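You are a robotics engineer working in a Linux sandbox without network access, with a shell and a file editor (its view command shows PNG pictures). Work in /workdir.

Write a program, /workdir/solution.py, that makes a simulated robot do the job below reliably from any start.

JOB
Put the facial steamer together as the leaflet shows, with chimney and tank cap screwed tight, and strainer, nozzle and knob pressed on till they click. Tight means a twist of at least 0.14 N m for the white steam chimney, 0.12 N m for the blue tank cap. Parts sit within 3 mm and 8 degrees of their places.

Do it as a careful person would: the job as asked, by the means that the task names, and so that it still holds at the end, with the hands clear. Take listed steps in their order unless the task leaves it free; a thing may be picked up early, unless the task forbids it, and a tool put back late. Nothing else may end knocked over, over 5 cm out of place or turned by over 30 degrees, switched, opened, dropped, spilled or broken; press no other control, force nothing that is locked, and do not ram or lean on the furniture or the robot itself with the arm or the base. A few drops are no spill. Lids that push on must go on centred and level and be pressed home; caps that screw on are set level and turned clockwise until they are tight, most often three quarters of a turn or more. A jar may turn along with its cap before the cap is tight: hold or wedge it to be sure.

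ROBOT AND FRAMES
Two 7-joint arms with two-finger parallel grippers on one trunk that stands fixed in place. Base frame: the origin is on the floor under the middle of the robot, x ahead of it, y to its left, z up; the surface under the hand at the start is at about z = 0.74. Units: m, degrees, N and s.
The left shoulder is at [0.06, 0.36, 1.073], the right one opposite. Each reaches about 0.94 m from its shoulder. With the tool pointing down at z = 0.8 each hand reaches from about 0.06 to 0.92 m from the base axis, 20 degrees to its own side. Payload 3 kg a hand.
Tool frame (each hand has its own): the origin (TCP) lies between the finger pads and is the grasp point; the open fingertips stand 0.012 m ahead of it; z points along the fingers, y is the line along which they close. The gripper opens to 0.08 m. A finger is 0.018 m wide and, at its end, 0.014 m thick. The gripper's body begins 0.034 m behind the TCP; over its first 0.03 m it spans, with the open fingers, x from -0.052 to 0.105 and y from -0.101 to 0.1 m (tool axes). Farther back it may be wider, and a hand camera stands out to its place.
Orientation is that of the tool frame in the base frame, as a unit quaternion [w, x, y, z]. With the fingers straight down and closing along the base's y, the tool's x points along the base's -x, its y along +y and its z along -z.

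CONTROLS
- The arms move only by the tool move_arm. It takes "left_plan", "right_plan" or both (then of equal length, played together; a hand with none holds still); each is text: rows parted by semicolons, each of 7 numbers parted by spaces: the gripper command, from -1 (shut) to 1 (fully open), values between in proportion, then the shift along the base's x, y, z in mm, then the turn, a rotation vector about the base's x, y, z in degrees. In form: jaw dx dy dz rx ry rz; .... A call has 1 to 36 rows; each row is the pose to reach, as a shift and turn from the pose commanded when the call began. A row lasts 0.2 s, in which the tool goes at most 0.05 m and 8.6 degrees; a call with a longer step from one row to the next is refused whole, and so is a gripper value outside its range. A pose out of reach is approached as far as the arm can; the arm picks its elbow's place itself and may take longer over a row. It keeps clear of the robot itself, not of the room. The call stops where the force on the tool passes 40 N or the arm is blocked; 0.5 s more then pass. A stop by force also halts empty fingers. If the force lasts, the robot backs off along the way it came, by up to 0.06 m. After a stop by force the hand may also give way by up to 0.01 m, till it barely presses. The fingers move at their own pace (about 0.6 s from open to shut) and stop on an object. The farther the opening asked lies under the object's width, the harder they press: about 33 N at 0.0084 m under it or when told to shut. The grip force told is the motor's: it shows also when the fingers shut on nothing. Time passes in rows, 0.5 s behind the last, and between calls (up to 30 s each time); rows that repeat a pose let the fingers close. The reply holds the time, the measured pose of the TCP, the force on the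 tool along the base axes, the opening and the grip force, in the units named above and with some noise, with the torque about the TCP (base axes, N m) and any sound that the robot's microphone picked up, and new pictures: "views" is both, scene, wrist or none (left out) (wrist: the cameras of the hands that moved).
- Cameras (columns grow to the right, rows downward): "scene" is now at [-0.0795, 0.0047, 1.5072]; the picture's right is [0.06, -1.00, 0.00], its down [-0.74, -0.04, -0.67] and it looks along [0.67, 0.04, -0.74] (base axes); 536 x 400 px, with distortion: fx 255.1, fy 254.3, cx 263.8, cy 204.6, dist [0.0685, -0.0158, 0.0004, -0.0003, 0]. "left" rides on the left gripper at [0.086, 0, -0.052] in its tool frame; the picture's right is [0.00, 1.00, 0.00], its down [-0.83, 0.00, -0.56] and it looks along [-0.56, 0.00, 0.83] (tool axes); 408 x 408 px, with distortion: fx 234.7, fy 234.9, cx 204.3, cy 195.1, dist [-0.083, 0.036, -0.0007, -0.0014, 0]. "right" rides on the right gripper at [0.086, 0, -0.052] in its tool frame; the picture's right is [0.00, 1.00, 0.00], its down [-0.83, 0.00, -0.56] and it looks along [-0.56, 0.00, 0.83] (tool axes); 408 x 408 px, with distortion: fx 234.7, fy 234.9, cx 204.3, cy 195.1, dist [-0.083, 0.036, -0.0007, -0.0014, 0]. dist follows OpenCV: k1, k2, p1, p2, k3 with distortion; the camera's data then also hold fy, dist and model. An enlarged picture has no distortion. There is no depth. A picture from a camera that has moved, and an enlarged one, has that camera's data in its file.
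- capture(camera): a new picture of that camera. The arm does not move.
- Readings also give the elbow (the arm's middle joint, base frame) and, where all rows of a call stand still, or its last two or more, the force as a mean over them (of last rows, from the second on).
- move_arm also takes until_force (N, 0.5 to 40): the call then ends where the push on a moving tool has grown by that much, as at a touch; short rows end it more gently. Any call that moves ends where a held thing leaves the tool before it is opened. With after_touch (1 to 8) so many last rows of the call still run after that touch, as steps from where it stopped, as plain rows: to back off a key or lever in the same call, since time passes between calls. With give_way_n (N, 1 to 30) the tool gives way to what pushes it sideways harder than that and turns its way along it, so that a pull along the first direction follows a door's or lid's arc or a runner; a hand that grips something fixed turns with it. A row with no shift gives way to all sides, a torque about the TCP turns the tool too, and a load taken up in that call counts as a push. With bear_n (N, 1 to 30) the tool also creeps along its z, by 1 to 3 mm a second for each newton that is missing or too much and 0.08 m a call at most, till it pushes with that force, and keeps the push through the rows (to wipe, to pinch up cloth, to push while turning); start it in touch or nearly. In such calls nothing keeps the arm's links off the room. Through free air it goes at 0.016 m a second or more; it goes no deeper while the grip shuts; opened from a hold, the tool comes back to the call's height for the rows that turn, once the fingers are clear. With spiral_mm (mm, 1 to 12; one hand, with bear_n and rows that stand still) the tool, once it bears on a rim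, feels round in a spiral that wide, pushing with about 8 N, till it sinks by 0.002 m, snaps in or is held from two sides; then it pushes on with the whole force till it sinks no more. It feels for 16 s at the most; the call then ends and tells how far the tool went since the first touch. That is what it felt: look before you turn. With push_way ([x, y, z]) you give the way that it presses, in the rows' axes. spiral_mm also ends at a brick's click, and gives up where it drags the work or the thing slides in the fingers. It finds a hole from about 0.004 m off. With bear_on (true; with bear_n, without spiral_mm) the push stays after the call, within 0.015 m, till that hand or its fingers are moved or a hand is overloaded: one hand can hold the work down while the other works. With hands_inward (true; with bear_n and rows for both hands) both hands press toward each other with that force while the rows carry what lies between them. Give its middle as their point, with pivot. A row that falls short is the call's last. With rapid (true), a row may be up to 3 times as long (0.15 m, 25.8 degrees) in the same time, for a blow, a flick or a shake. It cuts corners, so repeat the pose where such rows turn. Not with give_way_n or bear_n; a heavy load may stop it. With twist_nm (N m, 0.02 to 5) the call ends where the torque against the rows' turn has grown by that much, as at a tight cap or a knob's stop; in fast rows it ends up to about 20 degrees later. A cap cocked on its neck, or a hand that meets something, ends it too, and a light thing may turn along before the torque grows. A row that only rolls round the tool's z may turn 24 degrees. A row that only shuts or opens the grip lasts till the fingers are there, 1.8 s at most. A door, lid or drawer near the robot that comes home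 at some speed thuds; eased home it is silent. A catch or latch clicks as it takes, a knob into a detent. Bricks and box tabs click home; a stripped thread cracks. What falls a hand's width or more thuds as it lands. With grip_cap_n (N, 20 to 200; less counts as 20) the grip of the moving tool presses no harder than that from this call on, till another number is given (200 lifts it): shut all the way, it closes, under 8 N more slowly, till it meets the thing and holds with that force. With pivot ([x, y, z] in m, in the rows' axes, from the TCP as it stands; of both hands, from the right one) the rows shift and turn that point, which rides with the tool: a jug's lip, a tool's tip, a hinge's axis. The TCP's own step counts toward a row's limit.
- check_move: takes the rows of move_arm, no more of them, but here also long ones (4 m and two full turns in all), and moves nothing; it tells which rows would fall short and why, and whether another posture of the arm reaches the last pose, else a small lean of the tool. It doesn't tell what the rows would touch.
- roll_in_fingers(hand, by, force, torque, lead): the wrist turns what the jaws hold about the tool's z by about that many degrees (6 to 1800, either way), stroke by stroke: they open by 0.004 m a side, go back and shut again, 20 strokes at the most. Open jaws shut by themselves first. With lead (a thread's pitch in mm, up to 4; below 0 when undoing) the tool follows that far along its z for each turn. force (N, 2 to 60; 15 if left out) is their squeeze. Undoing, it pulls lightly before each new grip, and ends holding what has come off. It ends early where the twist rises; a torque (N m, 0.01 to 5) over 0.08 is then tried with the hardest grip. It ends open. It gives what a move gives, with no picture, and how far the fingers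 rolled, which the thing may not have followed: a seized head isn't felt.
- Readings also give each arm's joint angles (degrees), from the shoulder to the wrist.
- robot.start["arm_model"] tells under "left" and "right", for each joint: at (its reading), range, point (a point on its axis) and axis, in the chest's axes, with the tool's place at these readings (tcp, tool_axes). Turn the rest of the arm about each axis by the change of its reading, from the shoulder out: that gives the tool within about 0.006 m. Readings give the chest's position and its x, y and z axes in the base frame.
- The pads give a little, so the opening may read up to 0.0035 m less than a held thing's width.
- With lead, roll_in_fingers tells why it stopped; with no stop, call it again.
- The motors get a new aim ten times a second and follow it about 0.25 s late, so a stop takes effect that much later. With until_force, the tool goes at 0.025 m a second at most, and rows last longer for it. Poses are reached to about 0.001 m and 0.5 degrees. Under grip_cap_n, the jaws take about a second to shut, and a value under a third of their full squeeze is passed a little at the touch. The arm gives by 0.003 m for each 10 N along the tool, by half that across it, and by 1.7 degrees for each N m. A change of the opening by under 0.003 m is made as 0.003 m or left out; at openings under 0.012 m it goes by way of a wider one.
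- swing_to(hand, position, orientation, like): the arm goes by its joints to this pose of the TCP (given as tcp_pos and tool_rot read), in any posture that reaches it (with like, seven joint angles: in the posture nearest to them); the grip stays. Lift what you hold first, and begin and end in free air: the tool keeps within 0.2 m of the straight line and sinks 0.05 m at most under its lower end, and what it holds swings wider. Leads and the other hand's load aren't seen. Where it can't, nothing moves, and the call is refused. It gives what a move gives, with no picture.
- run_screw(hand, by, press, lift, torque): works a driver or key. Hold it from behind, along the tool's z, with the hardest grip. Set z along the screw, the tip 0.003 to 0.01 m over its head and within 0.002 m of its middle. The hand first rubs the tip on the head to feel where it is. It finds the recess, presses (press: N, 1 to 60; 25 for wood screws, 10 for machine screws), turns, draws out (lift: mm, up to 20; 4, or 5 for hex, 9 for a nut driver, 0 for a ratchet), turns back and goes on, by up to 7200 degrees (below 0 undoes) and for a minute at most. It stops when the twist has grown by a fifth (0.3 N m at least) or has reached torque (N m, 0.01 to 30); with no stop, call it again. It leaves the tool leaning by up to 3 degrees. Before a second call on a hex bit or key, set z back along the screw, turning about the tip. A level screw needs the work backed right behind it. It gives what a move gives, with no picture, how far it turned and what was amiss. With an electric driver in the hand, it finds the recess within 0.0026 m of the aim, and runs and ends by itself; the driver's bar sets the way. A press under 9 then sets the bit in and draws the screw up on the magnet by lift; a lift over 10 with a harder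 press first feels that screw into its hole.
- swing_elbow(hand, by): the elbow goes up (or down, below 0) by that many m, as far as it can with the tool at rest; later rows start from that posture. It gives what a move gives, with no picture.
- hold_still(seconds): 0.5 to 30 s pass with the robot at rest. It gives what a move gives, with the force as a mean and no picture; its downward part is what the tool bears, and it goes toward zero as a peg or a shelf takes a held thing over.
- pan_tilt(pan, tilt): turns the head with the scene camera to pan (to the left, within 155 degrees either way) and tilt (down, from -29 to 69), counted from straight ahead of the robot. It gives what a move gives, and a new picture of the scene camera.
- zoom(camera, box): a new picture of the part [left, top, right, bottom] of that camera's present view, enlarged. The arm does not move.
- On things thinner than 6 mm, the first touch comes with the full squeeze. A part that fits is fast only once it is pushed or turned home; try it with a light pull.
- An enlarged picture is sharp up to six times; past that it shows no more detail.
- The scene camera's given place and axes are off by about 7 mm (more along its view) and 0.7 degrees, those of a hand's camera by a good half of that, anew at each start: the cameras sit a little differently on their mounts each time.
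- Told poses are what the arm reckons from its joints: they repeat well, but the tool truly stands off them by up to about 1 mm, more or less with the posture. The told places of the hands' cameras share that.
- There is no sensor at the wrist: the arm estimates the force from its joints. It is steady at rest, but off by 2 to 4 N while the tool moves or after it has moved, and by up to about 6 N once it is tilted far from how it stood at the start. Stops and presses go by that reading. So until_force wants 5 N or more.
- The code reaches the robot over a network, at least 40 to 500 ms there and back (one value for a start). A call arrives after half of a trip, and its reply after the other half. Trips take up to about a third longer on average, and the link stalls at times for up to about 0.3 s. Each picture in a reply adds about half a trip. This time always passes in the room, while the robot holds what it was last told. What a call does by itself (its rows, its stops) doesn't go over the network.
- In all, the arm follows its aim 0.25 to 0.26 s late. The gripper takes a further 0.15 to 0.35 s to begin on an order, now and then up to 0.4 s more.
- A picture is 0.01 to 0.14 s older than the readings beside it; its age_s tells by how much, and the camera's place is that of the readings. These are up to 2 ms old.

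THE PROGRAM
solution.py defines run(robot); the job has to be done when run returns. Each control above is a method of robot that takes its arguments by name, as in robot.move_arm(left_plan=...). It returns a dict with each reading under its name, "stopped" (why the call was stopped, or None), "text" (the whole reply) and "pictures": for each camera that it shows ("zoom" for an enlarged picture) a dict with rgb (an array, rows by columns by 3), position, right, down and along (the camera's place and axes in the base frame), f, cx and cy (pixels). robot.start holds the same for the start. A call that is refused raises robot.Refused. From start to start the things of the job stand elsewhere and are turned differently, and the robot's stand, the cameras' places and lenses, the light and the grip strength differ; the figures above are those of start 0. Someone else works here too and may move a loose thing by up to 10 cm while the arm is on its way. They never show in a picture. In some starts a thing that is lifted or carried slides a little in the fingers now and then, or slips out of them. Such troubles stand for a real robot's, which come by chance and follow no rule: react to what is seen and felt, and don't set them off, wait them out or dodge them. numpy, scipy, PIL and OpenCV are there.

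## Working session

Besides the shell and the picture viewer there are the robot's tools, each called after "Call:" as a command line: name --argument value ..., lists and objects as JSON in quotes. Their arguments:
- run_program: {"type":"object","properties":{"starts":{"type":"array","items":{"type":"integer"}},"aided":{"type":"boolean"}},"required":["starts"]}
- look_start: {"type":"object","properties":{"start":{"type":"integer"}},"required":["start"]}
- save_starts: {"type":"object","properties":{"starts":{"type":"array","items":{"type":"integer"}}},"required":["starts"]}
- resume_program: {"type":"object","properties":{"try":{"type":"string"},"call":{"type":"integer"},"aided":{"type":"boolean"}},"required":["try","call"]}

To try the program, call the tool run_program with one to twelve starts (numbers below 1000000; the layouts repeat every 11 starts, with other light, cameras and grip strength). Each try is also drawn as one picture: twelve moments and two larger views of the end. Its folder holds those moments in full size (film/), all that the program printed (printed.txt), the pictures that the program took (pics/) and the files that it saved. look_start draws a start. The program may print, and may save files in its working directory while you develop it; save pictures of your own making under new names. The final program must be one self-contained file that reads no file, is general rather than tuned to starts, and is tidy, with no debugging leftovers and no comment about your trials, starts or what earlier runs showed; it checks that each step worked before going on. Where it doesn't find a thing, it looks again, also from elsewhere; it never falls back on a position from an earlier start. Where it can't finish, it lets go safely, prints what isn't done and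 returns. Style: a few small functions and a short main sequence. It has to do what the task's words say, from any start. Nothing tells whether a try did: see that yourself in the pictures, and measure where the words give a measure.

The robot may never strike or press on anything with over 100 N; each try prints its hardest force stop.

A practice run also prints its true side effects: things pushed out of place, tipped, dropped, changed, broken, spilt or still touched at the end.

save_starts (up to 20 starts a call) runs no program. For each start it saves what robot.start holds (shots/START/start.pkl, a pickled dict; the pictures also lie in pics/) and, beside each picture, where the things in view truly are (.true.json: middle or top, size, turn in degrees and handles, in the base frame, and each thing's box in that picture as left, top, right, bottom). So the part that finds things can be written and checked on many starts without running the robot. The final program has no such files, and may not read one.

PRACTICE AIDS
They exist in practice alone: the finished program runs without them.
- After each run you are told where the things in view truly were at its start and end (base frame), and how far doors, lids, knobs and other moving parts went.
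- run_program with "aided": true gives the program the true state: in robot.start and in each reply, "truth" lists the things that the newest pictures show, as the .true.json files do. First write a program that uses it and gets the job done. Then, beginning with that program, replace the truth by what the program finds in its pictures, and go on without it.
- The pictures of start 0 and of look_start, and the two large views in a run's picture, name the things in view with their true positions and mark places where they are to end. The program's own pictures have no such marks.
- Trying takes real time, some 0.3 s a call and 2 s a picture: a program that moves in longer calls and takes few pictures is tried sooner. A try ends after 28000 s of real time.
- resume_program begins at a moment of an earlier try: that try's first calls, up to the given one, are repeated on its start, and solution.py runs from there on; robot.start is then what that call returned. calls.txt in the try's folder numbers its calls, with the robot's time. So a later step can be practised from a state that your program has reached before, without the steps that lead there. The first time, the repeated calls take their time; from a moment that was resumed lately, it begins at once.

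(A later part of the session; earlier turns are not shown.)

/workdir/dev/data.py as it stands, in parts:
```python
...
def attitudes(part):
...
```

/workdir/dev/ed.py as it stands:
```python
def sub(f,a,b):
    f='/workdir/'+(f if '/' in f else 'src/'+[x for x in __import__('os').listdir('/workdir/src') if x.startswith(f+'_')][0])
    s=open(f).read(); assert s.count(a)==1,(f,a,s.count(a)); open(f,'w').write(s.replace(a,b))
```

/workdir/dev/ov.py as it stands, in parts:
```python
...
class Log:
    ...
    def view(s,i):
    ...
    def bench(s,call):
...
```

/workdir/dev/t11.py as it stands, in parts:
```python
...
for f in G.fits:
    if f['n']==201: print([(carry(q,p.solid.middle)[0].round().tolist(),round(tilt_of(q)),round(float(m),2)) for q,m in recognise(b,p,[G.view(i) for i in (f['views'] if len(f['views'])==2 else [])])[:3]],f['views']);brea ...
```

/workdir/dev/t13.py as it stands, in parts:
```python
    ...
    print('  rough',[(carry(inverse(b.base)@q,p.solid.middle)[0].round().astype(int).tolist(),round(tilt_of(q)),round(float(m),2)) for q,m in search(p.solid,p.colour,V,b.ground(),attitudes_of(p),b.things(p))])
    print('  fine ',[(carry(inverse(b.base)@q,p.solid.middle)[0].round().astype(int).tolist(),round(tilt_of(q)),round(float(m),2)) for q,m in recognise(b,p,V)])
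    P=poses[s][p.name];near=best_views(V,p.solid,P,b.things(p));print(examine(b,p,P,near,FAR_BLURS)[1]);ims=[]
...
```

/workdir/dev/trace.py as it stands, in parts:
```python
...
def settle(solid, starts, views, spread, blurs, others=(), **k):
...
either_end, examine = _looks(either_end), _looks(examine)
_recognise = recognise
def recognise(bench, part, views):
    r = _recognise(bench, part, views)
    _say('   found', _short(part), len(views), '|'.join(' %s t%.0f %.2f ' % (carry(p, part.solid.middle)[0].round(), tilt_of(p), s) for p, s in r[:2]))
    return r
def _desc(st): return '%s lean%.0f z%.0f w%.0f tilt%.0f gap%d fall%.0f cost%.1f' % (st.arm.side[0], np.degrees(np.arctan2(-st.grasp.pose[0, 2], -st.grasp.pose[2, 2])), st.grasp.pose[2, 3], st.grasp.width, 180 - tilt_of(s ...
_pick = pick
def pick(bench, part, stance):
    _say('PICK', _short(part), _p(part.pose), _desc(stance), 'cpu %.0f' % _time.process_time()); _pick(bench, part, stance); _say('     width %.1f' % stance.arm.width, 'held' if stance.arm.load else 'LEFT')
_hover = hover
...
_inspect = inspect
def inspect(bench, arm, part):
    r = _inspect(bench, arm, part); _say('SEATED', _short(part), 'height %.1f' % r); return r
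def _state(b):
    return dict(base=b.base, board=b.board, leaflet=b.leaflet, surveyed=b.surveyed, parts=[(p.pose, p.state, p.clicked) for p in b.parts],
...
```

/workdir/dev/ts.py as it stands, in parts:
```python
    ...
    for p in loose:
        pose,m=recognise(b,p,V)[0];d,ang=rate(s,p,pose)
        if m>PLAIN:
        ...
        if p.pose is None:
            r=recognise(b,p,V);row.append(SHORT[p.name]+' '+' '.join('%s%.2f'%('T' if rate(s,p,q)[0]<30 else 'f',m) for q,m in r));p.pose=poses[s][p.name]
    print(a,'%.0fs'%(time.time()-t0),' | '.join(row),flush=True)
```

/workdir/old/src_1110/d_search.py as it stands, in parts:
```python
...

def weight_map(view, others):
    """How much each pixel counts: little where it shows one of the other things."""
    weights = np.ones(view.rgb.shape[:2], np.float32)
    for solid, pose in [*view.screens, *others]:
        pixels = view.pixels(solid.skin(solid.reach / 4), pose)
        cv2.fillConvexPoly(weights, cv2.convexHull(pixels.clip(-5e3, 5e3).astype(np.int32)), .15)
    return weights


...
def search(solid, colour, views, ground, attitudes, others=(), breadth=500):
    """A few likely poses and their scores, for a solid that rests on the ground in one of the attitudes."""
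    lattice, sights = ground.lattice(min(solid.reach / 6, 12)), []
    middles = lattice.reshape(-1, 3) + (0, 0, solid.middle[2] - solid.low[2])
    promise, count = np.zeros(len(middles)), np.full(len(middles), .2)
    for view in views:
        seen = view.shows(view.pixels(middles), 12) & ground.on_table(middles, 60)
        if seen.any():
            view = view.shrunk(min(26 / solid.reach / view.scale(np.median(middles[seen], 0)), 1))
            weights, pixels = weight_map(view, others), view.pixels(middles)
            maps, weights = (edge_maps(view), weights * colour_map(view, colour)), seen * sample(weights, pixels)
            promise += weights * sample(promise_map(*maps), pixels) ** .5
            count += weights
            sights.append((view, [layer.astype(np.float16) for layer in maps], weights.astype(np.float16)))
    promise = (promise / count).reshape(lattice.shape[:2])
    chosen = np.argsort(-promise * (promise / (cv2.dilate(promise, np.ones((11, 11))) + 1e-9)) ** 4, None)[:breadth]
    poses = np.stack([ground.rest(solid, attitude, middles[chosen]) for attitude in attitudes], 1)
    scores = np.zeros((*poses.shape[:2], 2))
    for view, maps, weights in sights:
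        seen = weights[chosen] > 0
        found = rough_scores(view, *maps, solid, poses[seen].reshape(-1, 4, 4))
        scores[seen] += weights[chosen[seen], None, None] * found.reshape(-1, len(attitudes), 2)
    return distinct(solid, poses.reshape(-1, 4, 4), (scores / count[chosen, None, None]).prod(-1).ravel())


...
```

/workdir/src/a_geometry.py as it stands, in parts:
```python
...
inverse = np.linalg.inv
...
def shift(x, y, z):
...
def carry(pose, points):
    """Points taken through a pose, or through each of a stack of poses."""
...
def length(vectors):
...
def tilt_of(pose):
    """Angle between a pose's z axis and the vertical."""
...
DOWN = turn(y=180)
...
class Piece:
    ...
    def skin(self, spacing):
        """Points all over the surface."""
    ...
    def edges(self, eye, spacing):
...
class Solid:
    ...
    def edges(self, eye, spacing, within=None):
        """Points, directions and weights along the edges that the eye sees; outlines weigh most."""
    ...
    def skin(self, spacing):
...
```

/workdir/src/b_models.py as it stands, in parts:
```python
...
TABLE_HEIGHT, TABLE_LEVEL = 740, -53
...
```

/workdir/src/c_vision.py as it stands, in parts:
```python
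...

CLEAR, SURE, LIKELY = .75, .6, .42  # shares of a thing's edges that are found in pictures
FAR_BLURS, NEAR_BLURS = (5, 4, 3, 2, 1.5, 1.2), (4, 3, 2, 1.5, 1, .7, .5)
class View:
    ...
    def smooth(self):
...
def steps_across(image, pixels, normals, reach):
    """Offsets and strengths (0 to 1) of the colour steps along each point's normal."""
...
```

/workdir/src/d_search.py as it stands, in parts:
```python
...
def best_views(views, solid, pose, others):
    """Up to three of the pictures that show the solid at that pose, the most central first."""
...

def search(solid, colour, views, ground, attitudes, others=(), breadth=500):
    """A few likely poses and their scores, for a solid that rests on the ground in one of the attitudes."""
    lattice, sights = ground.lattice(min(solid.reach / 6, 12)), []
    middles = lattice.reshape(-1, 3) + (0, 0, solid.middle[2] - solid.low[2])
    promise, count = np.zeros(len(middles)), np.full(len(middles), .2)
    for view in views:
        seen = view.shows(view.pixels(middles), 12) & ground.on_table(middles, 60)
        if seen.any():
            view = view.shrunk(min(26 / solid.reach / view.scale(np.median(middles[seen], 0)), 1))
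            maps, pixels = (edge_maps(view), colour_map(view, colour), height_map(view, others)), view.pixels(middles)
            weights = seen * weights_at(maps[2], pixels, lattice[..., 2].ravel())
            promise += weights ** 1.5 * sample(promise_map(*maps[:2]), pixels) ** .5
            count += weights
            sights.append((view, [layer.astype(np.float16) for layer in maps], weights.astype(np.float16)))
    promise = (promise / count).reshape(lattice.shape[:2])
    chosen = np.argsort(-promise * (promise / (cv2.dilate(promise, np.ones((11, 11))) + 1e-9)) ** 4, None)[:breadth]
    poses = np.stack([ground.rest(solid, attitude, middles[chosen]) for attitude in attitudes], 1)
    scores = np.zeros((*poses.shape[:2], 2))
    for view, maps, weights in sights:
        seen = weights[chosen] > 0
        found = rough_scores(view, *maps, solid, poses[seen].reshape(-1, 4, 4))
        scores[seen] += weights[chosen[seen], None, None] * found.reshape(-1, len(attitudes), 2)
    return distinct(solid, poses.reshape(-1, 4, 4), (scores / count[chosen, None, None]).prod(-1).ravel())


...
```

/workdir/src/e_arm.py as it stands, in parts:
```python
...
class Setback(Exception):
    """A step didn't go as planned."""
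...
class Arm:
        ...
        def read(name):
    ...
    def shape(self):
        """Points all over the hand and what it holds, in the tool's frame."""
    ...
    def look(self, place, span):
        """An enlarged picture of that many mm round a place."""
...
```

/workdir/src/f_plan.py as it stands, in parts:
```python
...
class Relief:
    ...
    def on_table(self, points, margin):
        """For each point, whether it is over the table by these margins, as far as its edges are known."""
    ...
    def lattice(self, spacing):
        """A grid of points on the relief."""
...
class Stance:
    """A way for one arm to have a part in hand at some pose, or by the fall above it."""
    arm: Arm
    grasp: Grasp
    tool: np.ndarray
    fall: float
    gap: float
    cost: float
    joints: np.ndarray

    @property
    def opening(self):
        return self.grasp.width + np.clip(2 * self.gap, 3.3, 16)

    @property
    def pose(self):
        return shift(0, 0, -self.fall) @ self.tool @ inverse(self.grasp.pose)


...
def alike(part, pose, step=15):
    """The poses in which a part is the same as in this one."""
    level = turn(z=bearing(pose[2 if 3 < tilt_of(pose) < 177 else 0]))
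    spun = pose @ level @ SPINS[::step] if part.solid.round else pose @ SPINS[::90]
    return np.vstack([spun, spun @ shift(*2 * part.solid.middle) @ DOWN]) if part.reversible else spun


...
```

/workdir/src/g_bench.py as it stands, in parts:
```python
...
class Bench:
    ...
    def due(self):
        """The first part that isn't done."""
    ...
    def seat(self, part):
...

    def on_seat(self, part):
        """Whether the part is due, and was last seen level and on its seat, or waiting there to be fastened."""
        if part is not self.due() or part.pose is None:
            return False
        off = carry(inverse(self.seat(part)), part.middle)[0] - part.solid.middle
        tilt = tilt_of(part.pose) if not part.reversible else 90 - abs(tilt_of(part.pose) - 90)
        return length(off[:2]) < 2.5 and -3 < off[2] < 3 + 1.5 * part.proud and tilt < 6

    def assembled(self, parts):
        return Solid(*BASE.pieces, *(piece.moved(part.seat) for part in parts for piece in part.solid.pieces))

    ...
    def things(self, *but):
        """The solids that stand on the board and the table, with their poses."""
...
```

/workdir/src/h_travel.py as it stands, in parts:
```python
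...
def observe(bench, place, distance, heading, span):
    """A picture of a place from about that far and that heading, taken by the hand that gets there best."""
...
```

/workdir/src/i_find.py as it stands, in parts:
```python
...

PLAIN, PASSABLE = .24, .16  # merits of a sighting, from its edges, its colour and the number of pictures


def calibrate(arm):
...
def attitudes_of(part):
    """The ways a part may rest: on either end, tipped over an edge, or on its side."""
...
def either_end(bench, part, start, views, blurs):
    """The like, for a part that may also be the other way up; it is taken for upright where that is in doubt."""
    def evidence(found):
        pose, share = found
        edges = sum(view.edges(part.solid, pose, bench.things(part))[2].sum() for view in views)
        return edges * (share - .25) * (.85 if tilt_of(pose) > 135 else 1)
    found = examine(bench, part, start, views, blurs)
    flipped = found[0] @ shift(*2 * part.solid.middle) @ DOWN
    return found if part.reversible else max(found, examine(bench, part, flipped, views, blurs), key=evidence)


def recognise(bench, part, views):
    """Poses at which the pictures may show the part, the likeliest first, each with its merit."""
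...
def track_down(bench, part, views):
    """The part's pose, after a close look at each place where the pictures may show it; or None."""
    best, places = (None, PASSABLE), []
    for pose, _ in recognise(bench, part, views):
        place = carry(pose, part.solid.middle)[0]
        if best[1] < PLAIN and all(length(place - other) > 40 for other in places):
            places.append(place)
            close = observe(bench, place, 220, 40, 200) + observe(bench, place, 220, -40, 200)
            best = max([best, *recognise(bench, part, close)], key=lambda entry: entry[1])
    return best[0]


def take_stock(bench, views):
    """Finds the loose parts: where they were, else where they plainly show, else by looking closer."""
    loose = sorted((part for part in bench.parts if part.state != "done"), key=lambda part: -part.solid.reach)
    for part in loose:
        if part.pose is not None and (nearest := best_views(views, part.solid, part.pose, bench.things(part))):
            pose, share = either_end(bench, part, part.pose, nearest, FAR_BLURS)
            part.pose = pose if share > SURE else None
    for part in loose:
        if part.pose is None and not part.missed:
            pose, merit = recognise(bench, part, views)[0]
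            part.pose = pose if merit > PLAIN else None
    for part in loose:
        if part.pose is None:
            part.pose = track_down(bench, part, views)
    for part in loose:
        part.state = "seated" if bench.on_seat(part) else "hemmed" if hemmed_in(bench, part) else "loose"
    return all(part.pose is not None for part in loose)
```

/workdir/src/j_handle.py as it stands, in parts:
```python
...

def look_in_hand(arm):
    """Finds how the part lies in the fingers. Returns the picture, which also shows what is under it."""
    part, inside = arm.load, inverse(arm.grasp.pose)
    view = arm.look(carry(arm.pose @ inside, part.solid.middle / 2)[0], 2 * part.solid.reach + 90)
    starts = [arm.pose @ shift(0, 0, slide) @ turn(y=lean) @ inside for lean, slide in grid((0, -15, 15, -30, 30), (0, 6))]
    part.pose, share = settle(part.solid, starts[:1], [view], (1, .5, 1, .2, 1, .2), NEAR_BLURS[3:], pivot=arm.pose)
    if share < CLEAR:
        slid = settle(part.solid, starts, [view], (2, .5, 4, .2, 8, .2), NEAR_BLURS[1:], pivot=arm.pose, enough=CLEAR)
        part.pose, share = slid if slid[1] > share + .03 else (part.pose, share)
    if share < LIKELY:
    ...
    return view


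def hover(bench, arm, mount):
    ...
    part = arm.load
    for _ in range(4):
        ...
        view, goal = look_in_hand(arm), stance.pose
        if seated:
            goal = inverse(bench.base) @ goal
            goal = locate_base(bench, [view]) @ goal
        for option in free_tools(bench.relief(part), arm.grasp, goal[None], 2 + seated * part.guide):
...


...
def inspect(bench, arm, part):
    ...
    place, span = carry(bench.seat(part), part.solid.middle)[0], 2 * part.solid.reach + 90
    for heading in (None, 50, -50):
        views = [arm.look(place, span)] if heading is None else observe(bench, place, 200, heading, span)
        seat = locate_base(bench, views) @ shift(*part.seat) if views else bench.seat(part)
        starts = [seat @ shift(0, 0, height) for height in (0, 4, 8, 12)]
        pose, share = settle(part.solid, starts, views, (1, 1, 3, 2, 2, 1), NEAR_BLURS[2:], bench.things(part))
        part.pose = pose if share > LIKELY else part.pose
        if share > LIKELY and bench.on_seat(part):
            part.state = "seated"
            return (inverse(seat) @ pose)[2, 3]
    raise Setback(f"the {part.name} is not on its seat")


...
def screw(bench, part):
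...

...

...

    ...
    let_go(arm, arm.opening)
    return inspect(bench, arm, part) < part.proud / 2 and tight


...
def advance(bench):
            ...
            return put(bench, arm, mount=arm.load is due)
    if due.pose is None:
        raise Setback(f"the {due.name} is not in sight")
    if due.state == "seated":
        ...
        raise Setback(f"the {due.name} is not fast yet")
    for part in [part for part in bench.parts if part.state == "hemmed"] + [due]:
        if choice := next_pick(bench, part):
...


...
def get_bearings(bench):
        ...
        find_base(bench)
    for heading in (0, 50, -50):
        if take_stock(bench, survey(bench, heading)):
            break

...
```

View /workdir/pics/m.png

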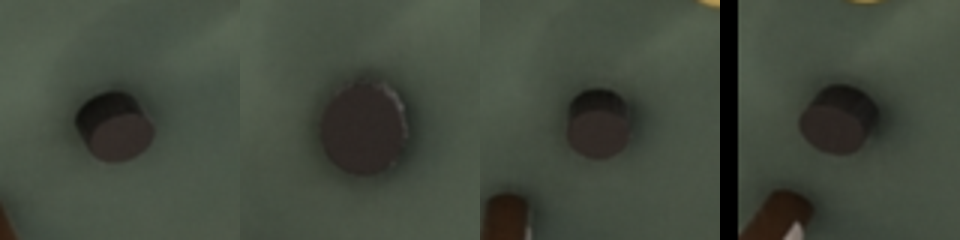

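```bash
cd /workdir/dev && cp ../old/src_1110/d_search.py ../src/d_search.py && python3 - <<'EOF'
from ed import sub
sub('d','''def weight_map(view, others):
    """How much each pixel counts: little where it shows one of the other things."""
    weights = np.ones(view.rgb.shape[:2], np.float32)
    for solid, pose in [*view.screens, *others]:
        pixels = view.pixels(solid.skin(solid.reach / 4), pose)
        cv2.fillConvexPoly(weights, cv2.convexHull(pixels.clip(-5e3, 5e3).astype(np.int32)), .15)
    return weights
''','''def weight_map(view, others, level):
    """How much each pixel counts: little where it shows another thing that rises above the level."""
    weights = np.ones(view.rgb.shape[:2], np.float32)
    for solid, pose in [*view.screens, *others]:
        for points in (carry(pose, piece.skin(solid.reach / 4)) for piece in solid.pieces):
            if points[:, 2].max() > level + 4:
                cv2.fillConvexPoly(weights, cv2.convexHull(view.pixels(points).clip(-5e3, 5e3).astype(np.int32)), .15)
    return weights
''')
sub('d','''def search(solid, colour, views, ground, attitudes, others=(), breadth=500):
    """A few likely poses and their scores, for a solid that rests on the ground in one of the attitudes."""
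''','''def search(solid, colour, views, ground, attitudes, others=(), level=0, breadth=500):
    """A few likely poses and their scores, for a solid in one of the attitudes on the ground at about that level."""
''')
sub('d','''ground.on_table(middles, 60)
''','''ground.on_table(middles, 60) & (lattice[..., 2].ravel() > level - 30)
''')
sub('d','''weight_map(view, others), view''','''weight_map(view, others, level), view''')
sub('i','''def recognise(bench, part, views):
    """Poses at which the pictures may show the part, the likeliest first, each with its merit."""
    found, others = [], bench.things(part)
    for pose, score in search(part.solid, part.colour, views, bench.ground(), attitudes_of(part), others):
        nearest = best_views(views, part.solid, pose, others)
        pose, share = examine(bench, part, pose, nearest, FAR_BLURS)
        found.append((pose, share ** 2 * score ** .5 * min(len(nearest) / 2, 1), nearest))
''','''def recognise(bench, part, views, levels):
    """Poses at which the pictures may show the part, the likeliest first, each with its merit."""
    found, others, ground = [], bench.things(part), bench.ground()
    for level, odds in levels:
        for pose, score in search(part.solid, part.colour, views, ground, attitudes_of(part), others, bench.base[2, 3] + level):
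            nearest = best_views(views, part.solid, pose, others)
            pose, share = examine(bench, part, pose, nearest, FAR_BLURS)
            found.append((pose, odds * share ** 2 * score ** .5 * min(len(nearest) / 2, 1), nearest))
''')
sub('i','''and the number of pictures
''','''and the number of pictures
LEVELS = (TABLE_LEVEL, 1), (0, .7)  # where a part may lie, on the table or on the base, and what a sighting there is worth
''')
sub('i','''    for pose, _ in recognise(bench, part, views):
''','''    for pose, _ in recognise(bench, part, views, LEVELS)[:6]:
''')
sub('i','''*recognise(bench, part, close)]''','''*recognise(bench, part, close, LEVELS)]''')
sub('i','''recognise(bench, part, views)[0]''','''recognise(bench, part, views, LEVELS[:1])[0]''')
sub('c','''CLEAR, SURE, LIKELY = .75, .6, .42''','''CLEAR, SURE, LIKELY = .75, .55, .42''')
sub('dev/trace.py','''def recognise(bench, part, views):
    r = _recognise(bench, part, views)''','''def recognise(bench, part, views, levels):
    r = _recognise(bench, part, views, levels)''')
sub('dev/ts.py','recognise(b,p,V)[0]','recognise(b,p,V,LEVELS[:1])[0]')
sub('dev/ts.py','r=recognise(b,p,V);','r=recognise(b,p,V,LEVELS)[:6];')
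EOF
sed -i 's/recognise(b,p,V)/recognise(b,p,V,LEVELS)/; s/else \[\])\])\[:3\]/else [])],LEVELS)[:3]/' t11.py t13.py; sed -i '/rough/d; /^    P=poses/,$d' t13.py; python3 t11.py & python3 t13.py L10:knob L8:vial L9:strainer 015_start29:strainer; wait
```

```text
[([603.0, 32.0, 825.0], 0, 0.28), ([610.0, 20.0, 811.0], 90, 0.05), ([591.0, 42.0, 810.0], 90, 0.04)] 17.049556016921997
[([604.0, 32.0, 823.0], 0, 0.31), ([612.0, 42.0, 811.0], 90, 0.06), ([595.0, 38.0, 824.0], 180, 0.06)] 15.441126346588135
[([605.0, 32.0, 825.0], 0, 0.28), ([596.0, 32.0, 813.0], 173, 0.07), ([610.0, 24.0, 822.0], 90, 0.05)] 22.65385413169861
[([605.0, 32.0, 825.0], 0, 0.31), ([598.0, 41.0, 830.0], 177, 0.08), ([615.0, 19.0, 822.0], 90, 0.07)] [77, 78]
L10:knob [ -72. -225.  -36.] 1
  fine  [([-69, -228, -37], 0, 0.28), ([-70, -228, -37], 180, 0.19), ([-168, 258, -40], 90, 0.14), ([-49, -14, 2], 8, 0.12), ([-70, -228, -36], 109, 0.12), ([-43, -14, 5], 171, 0.1), ([217, 223, -39], 90, 0.08), ([6, -64, 8], 99, 0.05), ([-44, 69, 4], 176, 0.04), ([13, -45, 8], 180, 0.04)]
L8:vial [-112. -116.  -17.] 0
  fine  [([-116, -120, -10], 6, 0.12), ([-114, -123, -18], 175, 0.1), ([-56, -13, 31], 17, 0.09), ([-54, -14, 21], 167, 0.06), ([27, -68, 11], 90, 0.06), ([-172, 26, -26], 28, 0.05), ([-53, 63, 29], 17, 0.05), ([2, -60, 11], 90, 0.03), ([-185, 86, -42], 90, 0.02), ([322, 192, -25], 0, 0.02)]
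L9:strainer [109. -82. -34.] 83
  fine  [([108, -82, -34], 84, 0.12), ([108, -83, -34], 84, 0.1), ([35, 408, -34], 84, 0.07), ([11, -61, 11], 73, 0.06), ([-64, -12, 4], 79, 0.06), ([-49, -13, 15], 164, 0.06), ([-92, -408, -34], 83, 0.06), ([-50, -14, 16], 0, 0.05), ([14, -67, 11], 84, 0.04), ([116, 413, -46], 79, 0.03)]
015_start29:strainer [ 108. -291.  -31.] 82
  fine  [([-58, -407, -33], 98, 0.07), ([108, -293, -32], 84, 0.07), ([-38, -406, -34], 84, 0.06), ([15, -66, 18], 37, 0.05), ([17, -41, 17], 39, 0.05), ([13, -60, 14], 75, 0.04), ([-65, 408, -33], 84, 0.04), ([-47, -10, 16], 180, 0.04), ([-54, 80, 10], 84, 0.03), ([-97, 407, -41], 84, 0.03)]
```

```bash
cd /workdir/dev && python3 - <<'EOF'
from ed import sub
sub('g','''    def on_seat(self, part):
        """Whether the part is due, and was last seen level and on its seat, or waiting there to be fastened."""
        if part is not self.due() or part.pose is None:
            return False
        off = carry(inverse(self.seat(part)), part.middle)[0] - part.solid.middle
        tilt = tilt_of(part.pose) if not part.reversible else 90 - abs(tilt_of(part.pose) - 90)
''','''    def on_seat(self, part, pose):
        """Whether the part is due, and at that pose is level and on its seat, or waiting there to be fastened."""
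        if part is not self.due() or pose is None:
            return False
        off = carry(inverse(self.seat(part)) @ pose, part.solid.middle)[0] - part.solid.middle
        tilt = 90 - abs(tilt_of(pose) - 90) if part.reversible else tilt_of(pose)
''')
sub('i','bench.on_seat(part) else','bench.on_seat(part, part.pose) else')
sub('j','''def inspect(bench, arm, part):
    """How far above its seat a part sits, looked at from other sides too if it doesn't seem to be there."""
''','''def inspect(bench, part, arm=None):
    """How far above its seat a part sits; infinite if neither that arm nor looks from other sides show it there."""
''')
sub('j','''    for heading in (None, 50, -50):
        views = [arm.look(place, span)] if heading is None else observe(bench, place, 200, heading, span)
''','''    for heading in (0, 50, -50):
        views = [arm.look(place, span)] if arm and not heading else observe(bench, place, 200, heading, span)
''')
sub('j','''        part.pose = pose if share > LIKELY else part.pose
        if share > LIKELY and bench.on_seat(part):
            part.state = "seated"
            return (inverse(seat) @ pose)[2, 3]
    raise Setback(f"the {part.name} is not on its seat")
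''','''        if share > SURE and bench.on_seat(part, pose):
            part.pose, part.state = pose, "seated"
            return (inverse(seat) @ pose)[2, 3]
    return np.inf
''')
sub('j','''    if seated:
        inspect(bench, arm, part)
''','''    if seated and np.isinf(inspect(bench, part, arm)):
        raise Setback(f"the {part.name} is not on its seat")
''')
sub('j','return inspect(bench, arm, part) <','return inspect(bench, part, arm) <')
sub('j','''    if due.pose is None:
        raise Setback(f"the {due.name} is not in sight")''','''    if due.pose is None and np.isinf(inspect(bench, due)):
        raise Setback(f"the {due.name} is not in sight")''')
sub('dev/trace.py','''def inspect(bench, arm, part):
    r = _inspect(bench, arm, part);''','''def inspect(bench, part, arm=None):
    r = _inspect(bench, part, arm);''')
EOF
cat > t14.py <<'EOF'
# how upside-down parts were told from upright ones
from ov import *
G=Log('017_start33');cps=sorted(G.L['cps']);last=None
for k,f in enumerate(G.fits):
    if f['by']=='examine' and len(f['views'])==1 and f['views']!=last and f['n']>cps[0] and any(0<f['n']-c<5 for c in cps) and (tilt_of(f['starts'][0])>150 or f['name'] in('cup','boiler','cap','knob')):
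        last=f['views'];b=G.bench(max(c for c in cps if c<f['n']));p=G.part[f['name']];near=[G.view(f['views'][0])];r=[]
        for st in (f['pose'],f['pose']@shift(*2*p.solid.middle)@DOWN):
            pose,sh=examine(b,p,st,near,NEAR_BLURS);e=sum(v.edges(p.solid,pose,b.things(p))[2].sum() for v in near);r.append('t%.0f %.2f n%.0f ev%.0f %.0f'%(tilt_of(pose),sh,e,e*(sh-.25),e*(sh-.45)))
        print(k,f['name'],*r,sep=' | ')
EOF
python3 t14.py
```

```text
473 | boiler | t0 0.84 n211 ev124 82 | t180 0.76 n207 ev106 64
487 | filter | t179 0.65 n140 ev56 28 | t0 0.86 n179 ev109 73
491 | filter | t180 0.24 n150 ev-2 -32 | t0 0.86 n189 ev116 78
507 | chimney | t180 0.31 n202 ev11 -29 | t0 0.80 n199 ev109 70
511 | chimney | t180 0.29 n188 ev7 -31 | t0 0.88 n176 ev110 75
871 | chimney | t180 0.85 n280 ev167 111 | t0 0.41 n222 ev35 -10
1087 | nozzle | t159 0.45 n219 ev44 -0 | t0 0.87 n240 ev150 101
1091 | nozzle | t169 0.60 n345 ev121 52 | t0 0.87 n210 ev129 87
1433 | tank | t180 0.48 n209 ev47 5 | t0 0.76 n310 ev160 98
1437 | tank | t180 0.44 n225 ev43 -2 | t0 0.77 n311 ev162 100
1532 | strainer | t180 0.86 n234 ev144 97 | t0 0.43 n240 ev42 -6
1534 | strainer | t180 0.81 n238 ev133 85 | t15 0.51 n233 ev61 14
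1538 | strainer | t180 0.79 n222 ev120 75 | t7 0.49 n231 ev55 9
1560 | cap | t0 0.82 n189 ev108 70 | t180 0.72 n209 ev99 57
1564 | cap | t0 0.83 n159 ev93 61 | t180 0.73 n206 ev100 59
1570 | cap | t90 0.88 n204 ev128 87 | t90 0.79 n157 ev85 54
1574 | cap | t90 0.85 n216 ev130 87 | t90 0.80 n164 ev90 57
1726 | cap | t0 0.82 n189 ev107 70 | t180 0.88 n194 ev122 83
1730 | cap | t0 0.83 n180 ev104 68 | t180 0.87 n200 ev124 84
1734 | cap | t180 0.88 n208 ev132 90 | t0 0.79 n191 ev104 66
1738 | cap | t180 0.82 n205 ev117 76 | t3 0.76 n164 ev84 51
1743 | cap | t90 0.30 n155 ev8 -23 | t90 0.32 n214 ev16 -27
1918 | cap | t90 0.84 n151 ev90 59 | t90 0.79 n140 ev76 48
1922 | cap | t90 0.87 n218 ev135 91 | t90 0.73 n152 ev73 43
1935 | knob | t24 0.82 n163 ev93 61 | t150 0.77 n150 ev78 48
1939 | knob | t15 0.83 n113 ev66 43 | t163 0.78 n133 ev71 45
1945 | knob | t90 0.87 n166 ev103 70 | t90 0.87 n160 ev99 67
1949 | knob | t90 0.87 n166 ev103 70 | t90 0.85 n158 ev96 64
1953 | knob | t90 0.86 n163 ev99 67 | t90 0.81 n148 ev82 53
1958 | knob | t90 0.87 n166 ev103 70 | t90 0.85 n159 ev96 64
1962 | knob | t90 0.87 n162 ev100 68 | t90 0.82 n148 ev85 55
2078 | knob | t90 0.78 n160 ev85 53 | t90 0.89 n178 ev115 79
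2082 | knob | t90 0.87 n165 ev102 69 | t90 0.82 n157 ev89 57
2086 | knob | t90 0.85 n161 ev96 64 | t90 0.80 n136 ev74 47
2095 | cup | t19 0.87 n270 ev166 112 | t161 0.72 n194 ev91 53
2099 | cup | t19 0.84 n255 ev151 100 | t162 0.67 n167 ev70 37
2104 | cup | t90 0.90 n194 ev127 88 | t88 0.70 n268 ev122 68
2136 | cup | t2 0.72 n275 ev129 74 | t180 0.91 n196 ev129 90
2140 | cup | t1 0.76 n272 ev139 85 | t180 0.91 n201 ev132 92
2151 | vial | t180 0.52 n194 ev53 14 | t0 0.84 n192 ev113 75
2155 | vial | t154 0.54 n168 ev48 15 | t0 0.83 n186 ev107 70
2163 | hood | t180 0.14 n248 ev-26 -76 | t0 0.89 n280 ev179 123
2167 | hood | t180 0.14 n214 ev-23 -66 | t0 0.84 n217 ev128 84
2222 | hood | t180 0.85 n245 ev146 97 | t0 0.19 n283 ev-17 -74
2226 | hood | t180 0.86 n217 ev132 88 | t6 0.23 n214 ev-5 -48
```

```bash
cd /workdir/dev && cat > t15.py <<'EOF'
from ov import *
from scipy.spatial.distance import cdist
import collections
def own(solid,pose,rival,views,others,gap=4):
    tot=[];
    for view in views:
        points,normals,_=view.edges(solid,pose,others);px=view.pixels(points,pose);rp=view.pixels(view.edges(solid,rival,others)[0],rival)
        o=cdist(px,rp).min(1)>gap
        if o.any():
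            off,st=steps_across(view.smooth(),px[o],normals[o],1);tot+=list(st.max(1))
    return np.array(tot)
R=collections.defaultdict(list)
for run in sys.argv[1:]:
  G=Log(run);cps=sorted(G.L['cps']);last=None
  for k,f in enumerate(G.fits):
    if f['name'] in('cup','boiler','cap','knob','nozzle') and len(f['views'])==1 and f['views']!=last and f['n']>cps[0] and (f['by']=='look_in_hand' or f['by']=='examine' and any(0<f['n']-c<5 for c in cps)) and f['share']>.55:
        last=f['views'];b=G.bench(max(c for c in cps if c<f['n']));p=G.part[f['name']];near=[G.view(f['views'][0])];O=b.things(p)
        A=f['pose'];B=settle(p.solid,[A@shift(*2*p.solid.middle)@DOWN],near,(1,1,1,1,1,1),NEAR_BLURS[3:],O)[0]
        a,c=own(p.solid,A,B,near,O),own(p.solid,B,A,near,O)
        R[f['name']].append('%s%s t%.0f %d:%.2f/%d:%.2f=%+.0f'%(k if '017' in run else '','h' if f['by'][0]=='l' else '',tilt_of(A),len(a),a.mean() if len(a) else 0,len(c),c.mean() if len(c) else 0,(a-.4).sum()-(c-.4).sum()))
for n in R: print(n,' | '.join(R[n]))
EOF
python3 t15.py 017_start33 > a.txt & python3 t15.py 016_start34 015_start28 016_start36 > b.txt; wait; cat a.txt b.txt
```

```text
boiler 473 t0 98:0.90/81:0.64=+29 | 481h t0 34:0.99/10:0.75=+17
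nozzle 1085 t1 192:0.84/175:0.13=+133 | 1089 t0 168:0.86/165:0.19=+112 | 1093h t74 99:0.90/68:0.14=+67 | 1281 t100 199:0.87/207:0.05=+166 | 1292 t99 149:0.88/145:0.17=+104 | 1293 t100 194:0.89/210:0.04=+170 | 1297 t99 154:0.65/177:0.08=+96 | 1304 t99 144:0.86/136:0.13=+102 | 1418 t99 127:0.73/121:0.10=+78 | 1426h t1 132:0.87/118:0.17=+89
cap 1560 t1 35:0.40/65:0.07=+21 | 1564 t1 12:0.94/41:0.11=+18 | 1568h t74 0:0.00/1:0.91=-1 | 1570 t89 22:0.99/9:0.10=+16 | 1574 t89 20:0.99/8:0.15=+14 | 1582h t165 0:0.00/0:0.00=+0 | 1726 t2 23:0.07/89:0.83=-46 | 1730 t2 31:0.10/79:0.80=-41 | 1734 t179 57:0.93/28:0.05=+40 | 1738 t179 29:0.81/11:0.15=+15 | 1742h t105 0:0.00/1:0.00=+0 | 1918 t91 0:0.00/0:0.00=+0 | 1922 t90 0:0.00/0:0.00=+0 | 1926h t2 6:1.00/1:0.83=+3 | 1928h t0 6:0.98/1:0.00=+4
knob 1935 t24 39:0.83/26:0.04=+26 | 1939 t17 34:0.47/34:0.09=+13 | 1943h t74 17:0.74/24:0.08=+14 | 1945 t88 34:0.12/20:0.07=-3 | 1949 t88 35:0.16/20:0.07=-2 | 1953 t88 35:0.47/22:0.12=+9 | 1957h t89 22:0.50/16:0.09=+7 | 1958 t88 34:0.14/20:0.09=-3 | 1962 t88 35:0.46/22:0.07=+9 | 1966h t89 23:0.54/17:0.12=+8 | 2078 t95 0:0.00/0:0.00=+0 | 2082 t88 36:0.53/22:0.06=+12 | 2086 t87 39:0.47/28:0.05=+12 | 2090h t2 24:0.69/18:0.05=+13
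cup 2095 t19 118:0.89/0:0.00=+58 | 2099 t19 133:0.75/0:0.00=+47 | 2103h t90 107:0.73/0:0.00=+35 | 2104 t90 0:0.00/103:0.06=+35 | 2112h t165 0:0.00/79:0.03=+29 | 2136 t2 112:0.03/0:0.00=-42 | 2140 t1 62:0.10/0:0.00=-19 | 2144h t1 28:0.07/0:0.00=-9
boiler  t0 90:0.66/60:0.67=+7 | h t0 39:0.99/12:0.78=+19 |  t1 97:0.84/82:0.59=+28 |  t0 73:0.91/43:0.40=+38 | h t0 21:1.00/17:0.35=+13 |  t0 88:0.84/36:0.42=+38 |  t0 55:0.93/20:0.10=+35 | h t0 25:0.96/11:0.27=+15
nozzle  t0 246:0.87/189:0.12=+169 |  t0 209:0.80/166:0.16=+123 | h t0 154:0.83/122:0.23=+87 |  t10 236:0.87/183:0.16=+155 |  t10 225:0.76/191:0.15=+129 | h t0 129:0.86/82:0.35=+63 |  t0 240:0.81/180:0.11=+151 |  t0 221:0.83/195:0.10=+154 | h t0 113:0.84/103:0.25=+66
cap  t0 34:0.49/88:0.02=+36 |  t1 40:0.51/86:0.09=+31 | h t1 20:0.17/35:0.07=+7 |  t4 45:0.69/97:0.08=+44 | h t1 24:0.47/56:0.14=+16 |  t1 39:0.39/88:0.08=+27 |  t1 36:0.40/79:0.10=+24 | h t0 12:0.14/33:0.09=+7 | h t1 8:0.05/44:0.11=+10 |  t19 41:0.28/89:0.11=+21 |  t19 33:0.25/64:0.07=+16 | h t1 6:0.47/14:0.10=+5 | h t0 5:1.00/14:0.07=+8
knob  t2 34:0.32/20:0.04=+4 |  t2 31:0.29/20:0.05=+4 | h t0 0:0.00/6:0.00=+2 |  t24 34:0.45/20:0.07=+8 |  t24 33:0.51/20:0.07=+10 | h t1 0:0.00/7:0.22=+1 |  t1 34:0.74/20:0.07=+18 |  t1 33:0.63/20:0.08=+14 | h t0 12:0.78/12:0.11=+8
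cup  t1 67:0.93/0:0.00=+35 |  t1 54:0.93/0:0.00=+29 | h t0 15:0.64/0:0.00=+4 |  t16 43:0.87/0:0.00=+20 |  t18 0:0.00/0:0.00=+0 | h t0 0:0.00/0:0.00=+0 |  t0 85:0.93/0:0.00=+45 |  t0 58:0.85/0:0.00=+26 | h t0 18:0.96/0:0.00=+10
```

```bash
cd /workdir/dev && python3 - <<'EOF'
from ed import sub
s=open('/workdir/src/c_vision.py').read()
open('/workdir/src/c_vision.py','w').write(s+'''

def lead(solid, pose, rival, views, others):
    """How much better the pictures bear out one pose than a rival, by the edges that only one of them has."""
    total = 0
    for view in views:
        sights = [(view.pixels(points, at), normals) for at in (pose, rival)
                  for points, normals, _ in [view.edges(solid, at, others)]]
        for sign, (pixels, normals), (shared, _) in zip((1, -1), sights, sights[::-1]):
            own = length(pixels[:, None] - shared).min(1, initial=np.inf) > 4
            if own.any():
                total += sign * (steps_across(view.smooth(), pixels[own], normals[own], 1)[1].max(1) - .3).sum()
    return total
''')
sub('i','''    def evidence(found):
        pose, share = found
        edges = sum(view.edges(part.solid, pose, bench.things(part))[2].sum() for view in views)
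        return edges * (share - .25) * (.85 if tilt_of(pose) > 135 else 1)
    found = examine(bench, part, start, views, blurs)
    flipped = found[0] @ shift(*2 * part.solid.middle) @ DOWN
    return found if part.reversible else max(found, examine(bench, part, flipped, views, blurs), key=evidence)
''','''    found = examine(bench, part, start, views, blurs)
    if part.reversible:
        return found
    flipped, doubt = examine(bench, part, found[0] @ part.flip, views, blurs), -4 if tilt_of(found[0]) > 135 else 4
    return flipped if lead(part.solid, flipped[0], found[0], views, bench.things(part)) > doubt else found
''')
sub('b','''    @property
    def proud(self):''','''    @property
    def flip(self):
        """The turn that swaps its ends."""
        return shift(*2 * self.solid.middle) @ DOWN

    @property
    def proud(self):''')
sub('f','spun @ shift(*2 * part.solid.middle) @ DOWN]','spun @ part.flip]')
s=open('/workdir/src/g_bench.py').read();a=s.index('    def on_seat');b=s.index('    def assembled')
open('/workdir/src/g_bench.py','w').write(s[:a]+s[b:])
sub('i','''"seated" if bench.on_seat(part, part.pose) else "hemmed"''','''"hemmed"''')
sub('j','''        pose, share = settle(part.solid, starts, views, (1, 1, 3, 2, 2, 1), NEAR_BLURS[2:], bench.things(part))
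        if share > SURE and bench.on_seat(part, pose):
            part.pose, part.state = pose, "seated"
            return (inverse(seat) @ pose)[2, 3]
''','''        pose, share = settle(part.solid, starts, views, (1, 1, 3, 2, 2, 1), NEAR_BLURS[2:], others)
        *aside, height = carry(inverse(seat) @ pose, part.solid.middle)[0] - part.solid.middle
        sits = np.hypot(*aside) < 2.5 and -3 < height < 3 + 1.5 * part.proud and tilt_of(pose) < 6
        if share > SURE and sits and lead(part.solid, pose @ part.flip, pose, views, others) < 8:
            part.pose, part.state = pose, "seated"
            return height
''')
sub('j','''        starts = [seat @ shift(0, 0, height) for height in (0, 4, 8, 12)]
''','''        starts, others = [seat @ shift(0, 0, height) for height in (0, 4, 8, 12)], bench.things(part)
''')
sub('j','''    if due.pose is None and np.isinf(inspect(bench, due)):
        raise''','''    if due.state != "seated" and (due.pose is None or length((due.pose - bench.seat(due))[:3] @ (*due.solid.middle, 1)) < 15):
        inspect(bench, due)
    if due.pose is None:
        raise''')
EOF
cat > t16.py <<'EOF'
from ov import *
import collections
R=collections.defaultdict(list)
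for run in sys.argv[1:]:
  G=Log(run);cps=sorted(G.L['cps'])
  for k,f in enumerate(G.fits):
    if f['by']=='inspect':
        p=G.part[f['name']];R[f['name']].append(round(lead(p.solid,f['pose']@p.flip,f['pose'],[G.view(f['views'][0])],G.others(f))))
for n in R: print(n,R[n])
EOF
python3 t16.py 017_start33 016_start31 016_start32 016_start33 016_start34 016_start36 015_start27 015_start28 015_start29 015_start30 & python3 t6.py 016_start34 015_start28; wait
```

```text
boiler [-37, -29, -35, -39, -30, -35, -36, -33, -38, -39]
filter [-46, -54, -37, -44, -43, -45, -30, -40, -53, -4]
ring [0, 0, 0, 0, 0, 0, 0, 0, 0, 0]
chimney [-107, -150, -154, -126, -131, -141, -156, -142, -90, -122, -99, -144, -95, -138, -88, -141, -92, -135, -103, -138]
basket [-62, -109, -42, -60, -109, -112, -99, -99, -109, -106]
stone [0, 0, 0, 0, 0, 0, 0, 0, 0, 0]
nozzle [-86, -132, -125, -127, -106, -130, -115, -125, -126, -133]
tank [-101, -102, -127, -101, -87, -121, -92, -127, -92, -100]
strainer [-23, -23, -35, -26, -28, -29, -25, -60, -26, -34]
cap [0, -9, -8, -11, -11, -11, -10, -8, -11, -7, -7, -9, -10, -9, -10, -11, -10, -11, -10, -10]
knob [-3, -1, -3, -2, -3, -3, -2, -2, -3, -2]
cup [0, -28, -10, -27, -19, -19, -18, -8, -20, -27]
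vial [-45, -38, -49, -40, -53, -41, -37, -41, -37, -50, -52]
hood [-155, -167, -146, -164, -130, -186, -136, -128, -168, -163]
016_start34 62 ['filter#324.1 d5.3 a3 0.54/0.84', 'tank#406.0 d0.9 a0 0.62/0.63', 'tank#406.1 d0.9 a0 0.62/0.63', 'tank#410.0 d0.1 a0 0.66/0.65', 'tank#410.1 d0.1 a0 0.66/0.65']
015_start28 68 ['chimney#293.1 d0.8 a2 0.57/0.75']
```

```bash
cd /workdir && ls && wc -l src/*.py && cat build.sh && ls runs | tail -20 && cat dev/sum.sh
```

```text
__pycache__
build.sh
dev
lib0.py
mont.py
old
pics
runs
shots
solution.py
src
start0
  251 src/a_geometry.py
  115 src/b_models.py
  125 src/c_vision.py
  112 src/d_search.py
  129 src/e_arm.py
  244 src/f_plan.py
   40 src/g_bench.py
   44 src/h_travel.py
  143 src/i_find.py
  258 src/j_handle.py
 1461 total
#!/bin/bash
cd /workdir; cat src/[a-z]_*.py "$@" > solution.py; python3 -m py_compile solution.py
012_start19
012_start20
012_start21
013_start22
014_start23
014_start24
014_start25
014_start26
015_start27
015_start28
015_start29
015_start30
016_start31
016_start32
016_start33
016_start34
016_start35
016_start36
017_start33
017_start36
#!/bin/bash
# notable lines of runs
for d in /workdir/runs/$1*; do echo == $(basename $d); python3 - $d <<'PY'
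import sys,re
L=open(sys.argv[1]+'/out.txt').read().split('\n');h=[];last=None
for l in L:
    if 'SEATED' in l: h.append(l.split()[3][:4]+l.split()[-1]);continue
    m=re.search(r'(look_in_hand|inspect|locate_base|look) \S+ pic \S+ (\d\.\d\d)',l)
    if m and float(m[2])<(.66 if m[1]!='locate_base' else .52): print('  low',l[:120])
    if 'look_in_hand' in l and max(abs(float(x)) for x in re.findall(r'-?\d+\.\d*',l.split('moved')[1]))>2.5: print('  slid',l[:120])
    if l.startswith(('Setback','Not','Trace')) or 'spiral' in l or 'LEFT' in l or 'swing' in l or 'blocked' in l or 'limit' in l or 'left the tool' in l or ' spot ' in l: print(' ',re.sub(r"\{.*?\}|F \[.*?j7 \S+",'',l)[:170])
    if 'stock' in l: print(' ',l[:140])
    if 'roll_in' in l and ("'by': 10," in l or 'torque asked' in l): h.append('(%s%s)'%(re.search(r'rolled: (\S+?)\'',l)[1],'T' if 'torque asked' in l else ''))
print('  ',' '.join(h))
PY
done
```

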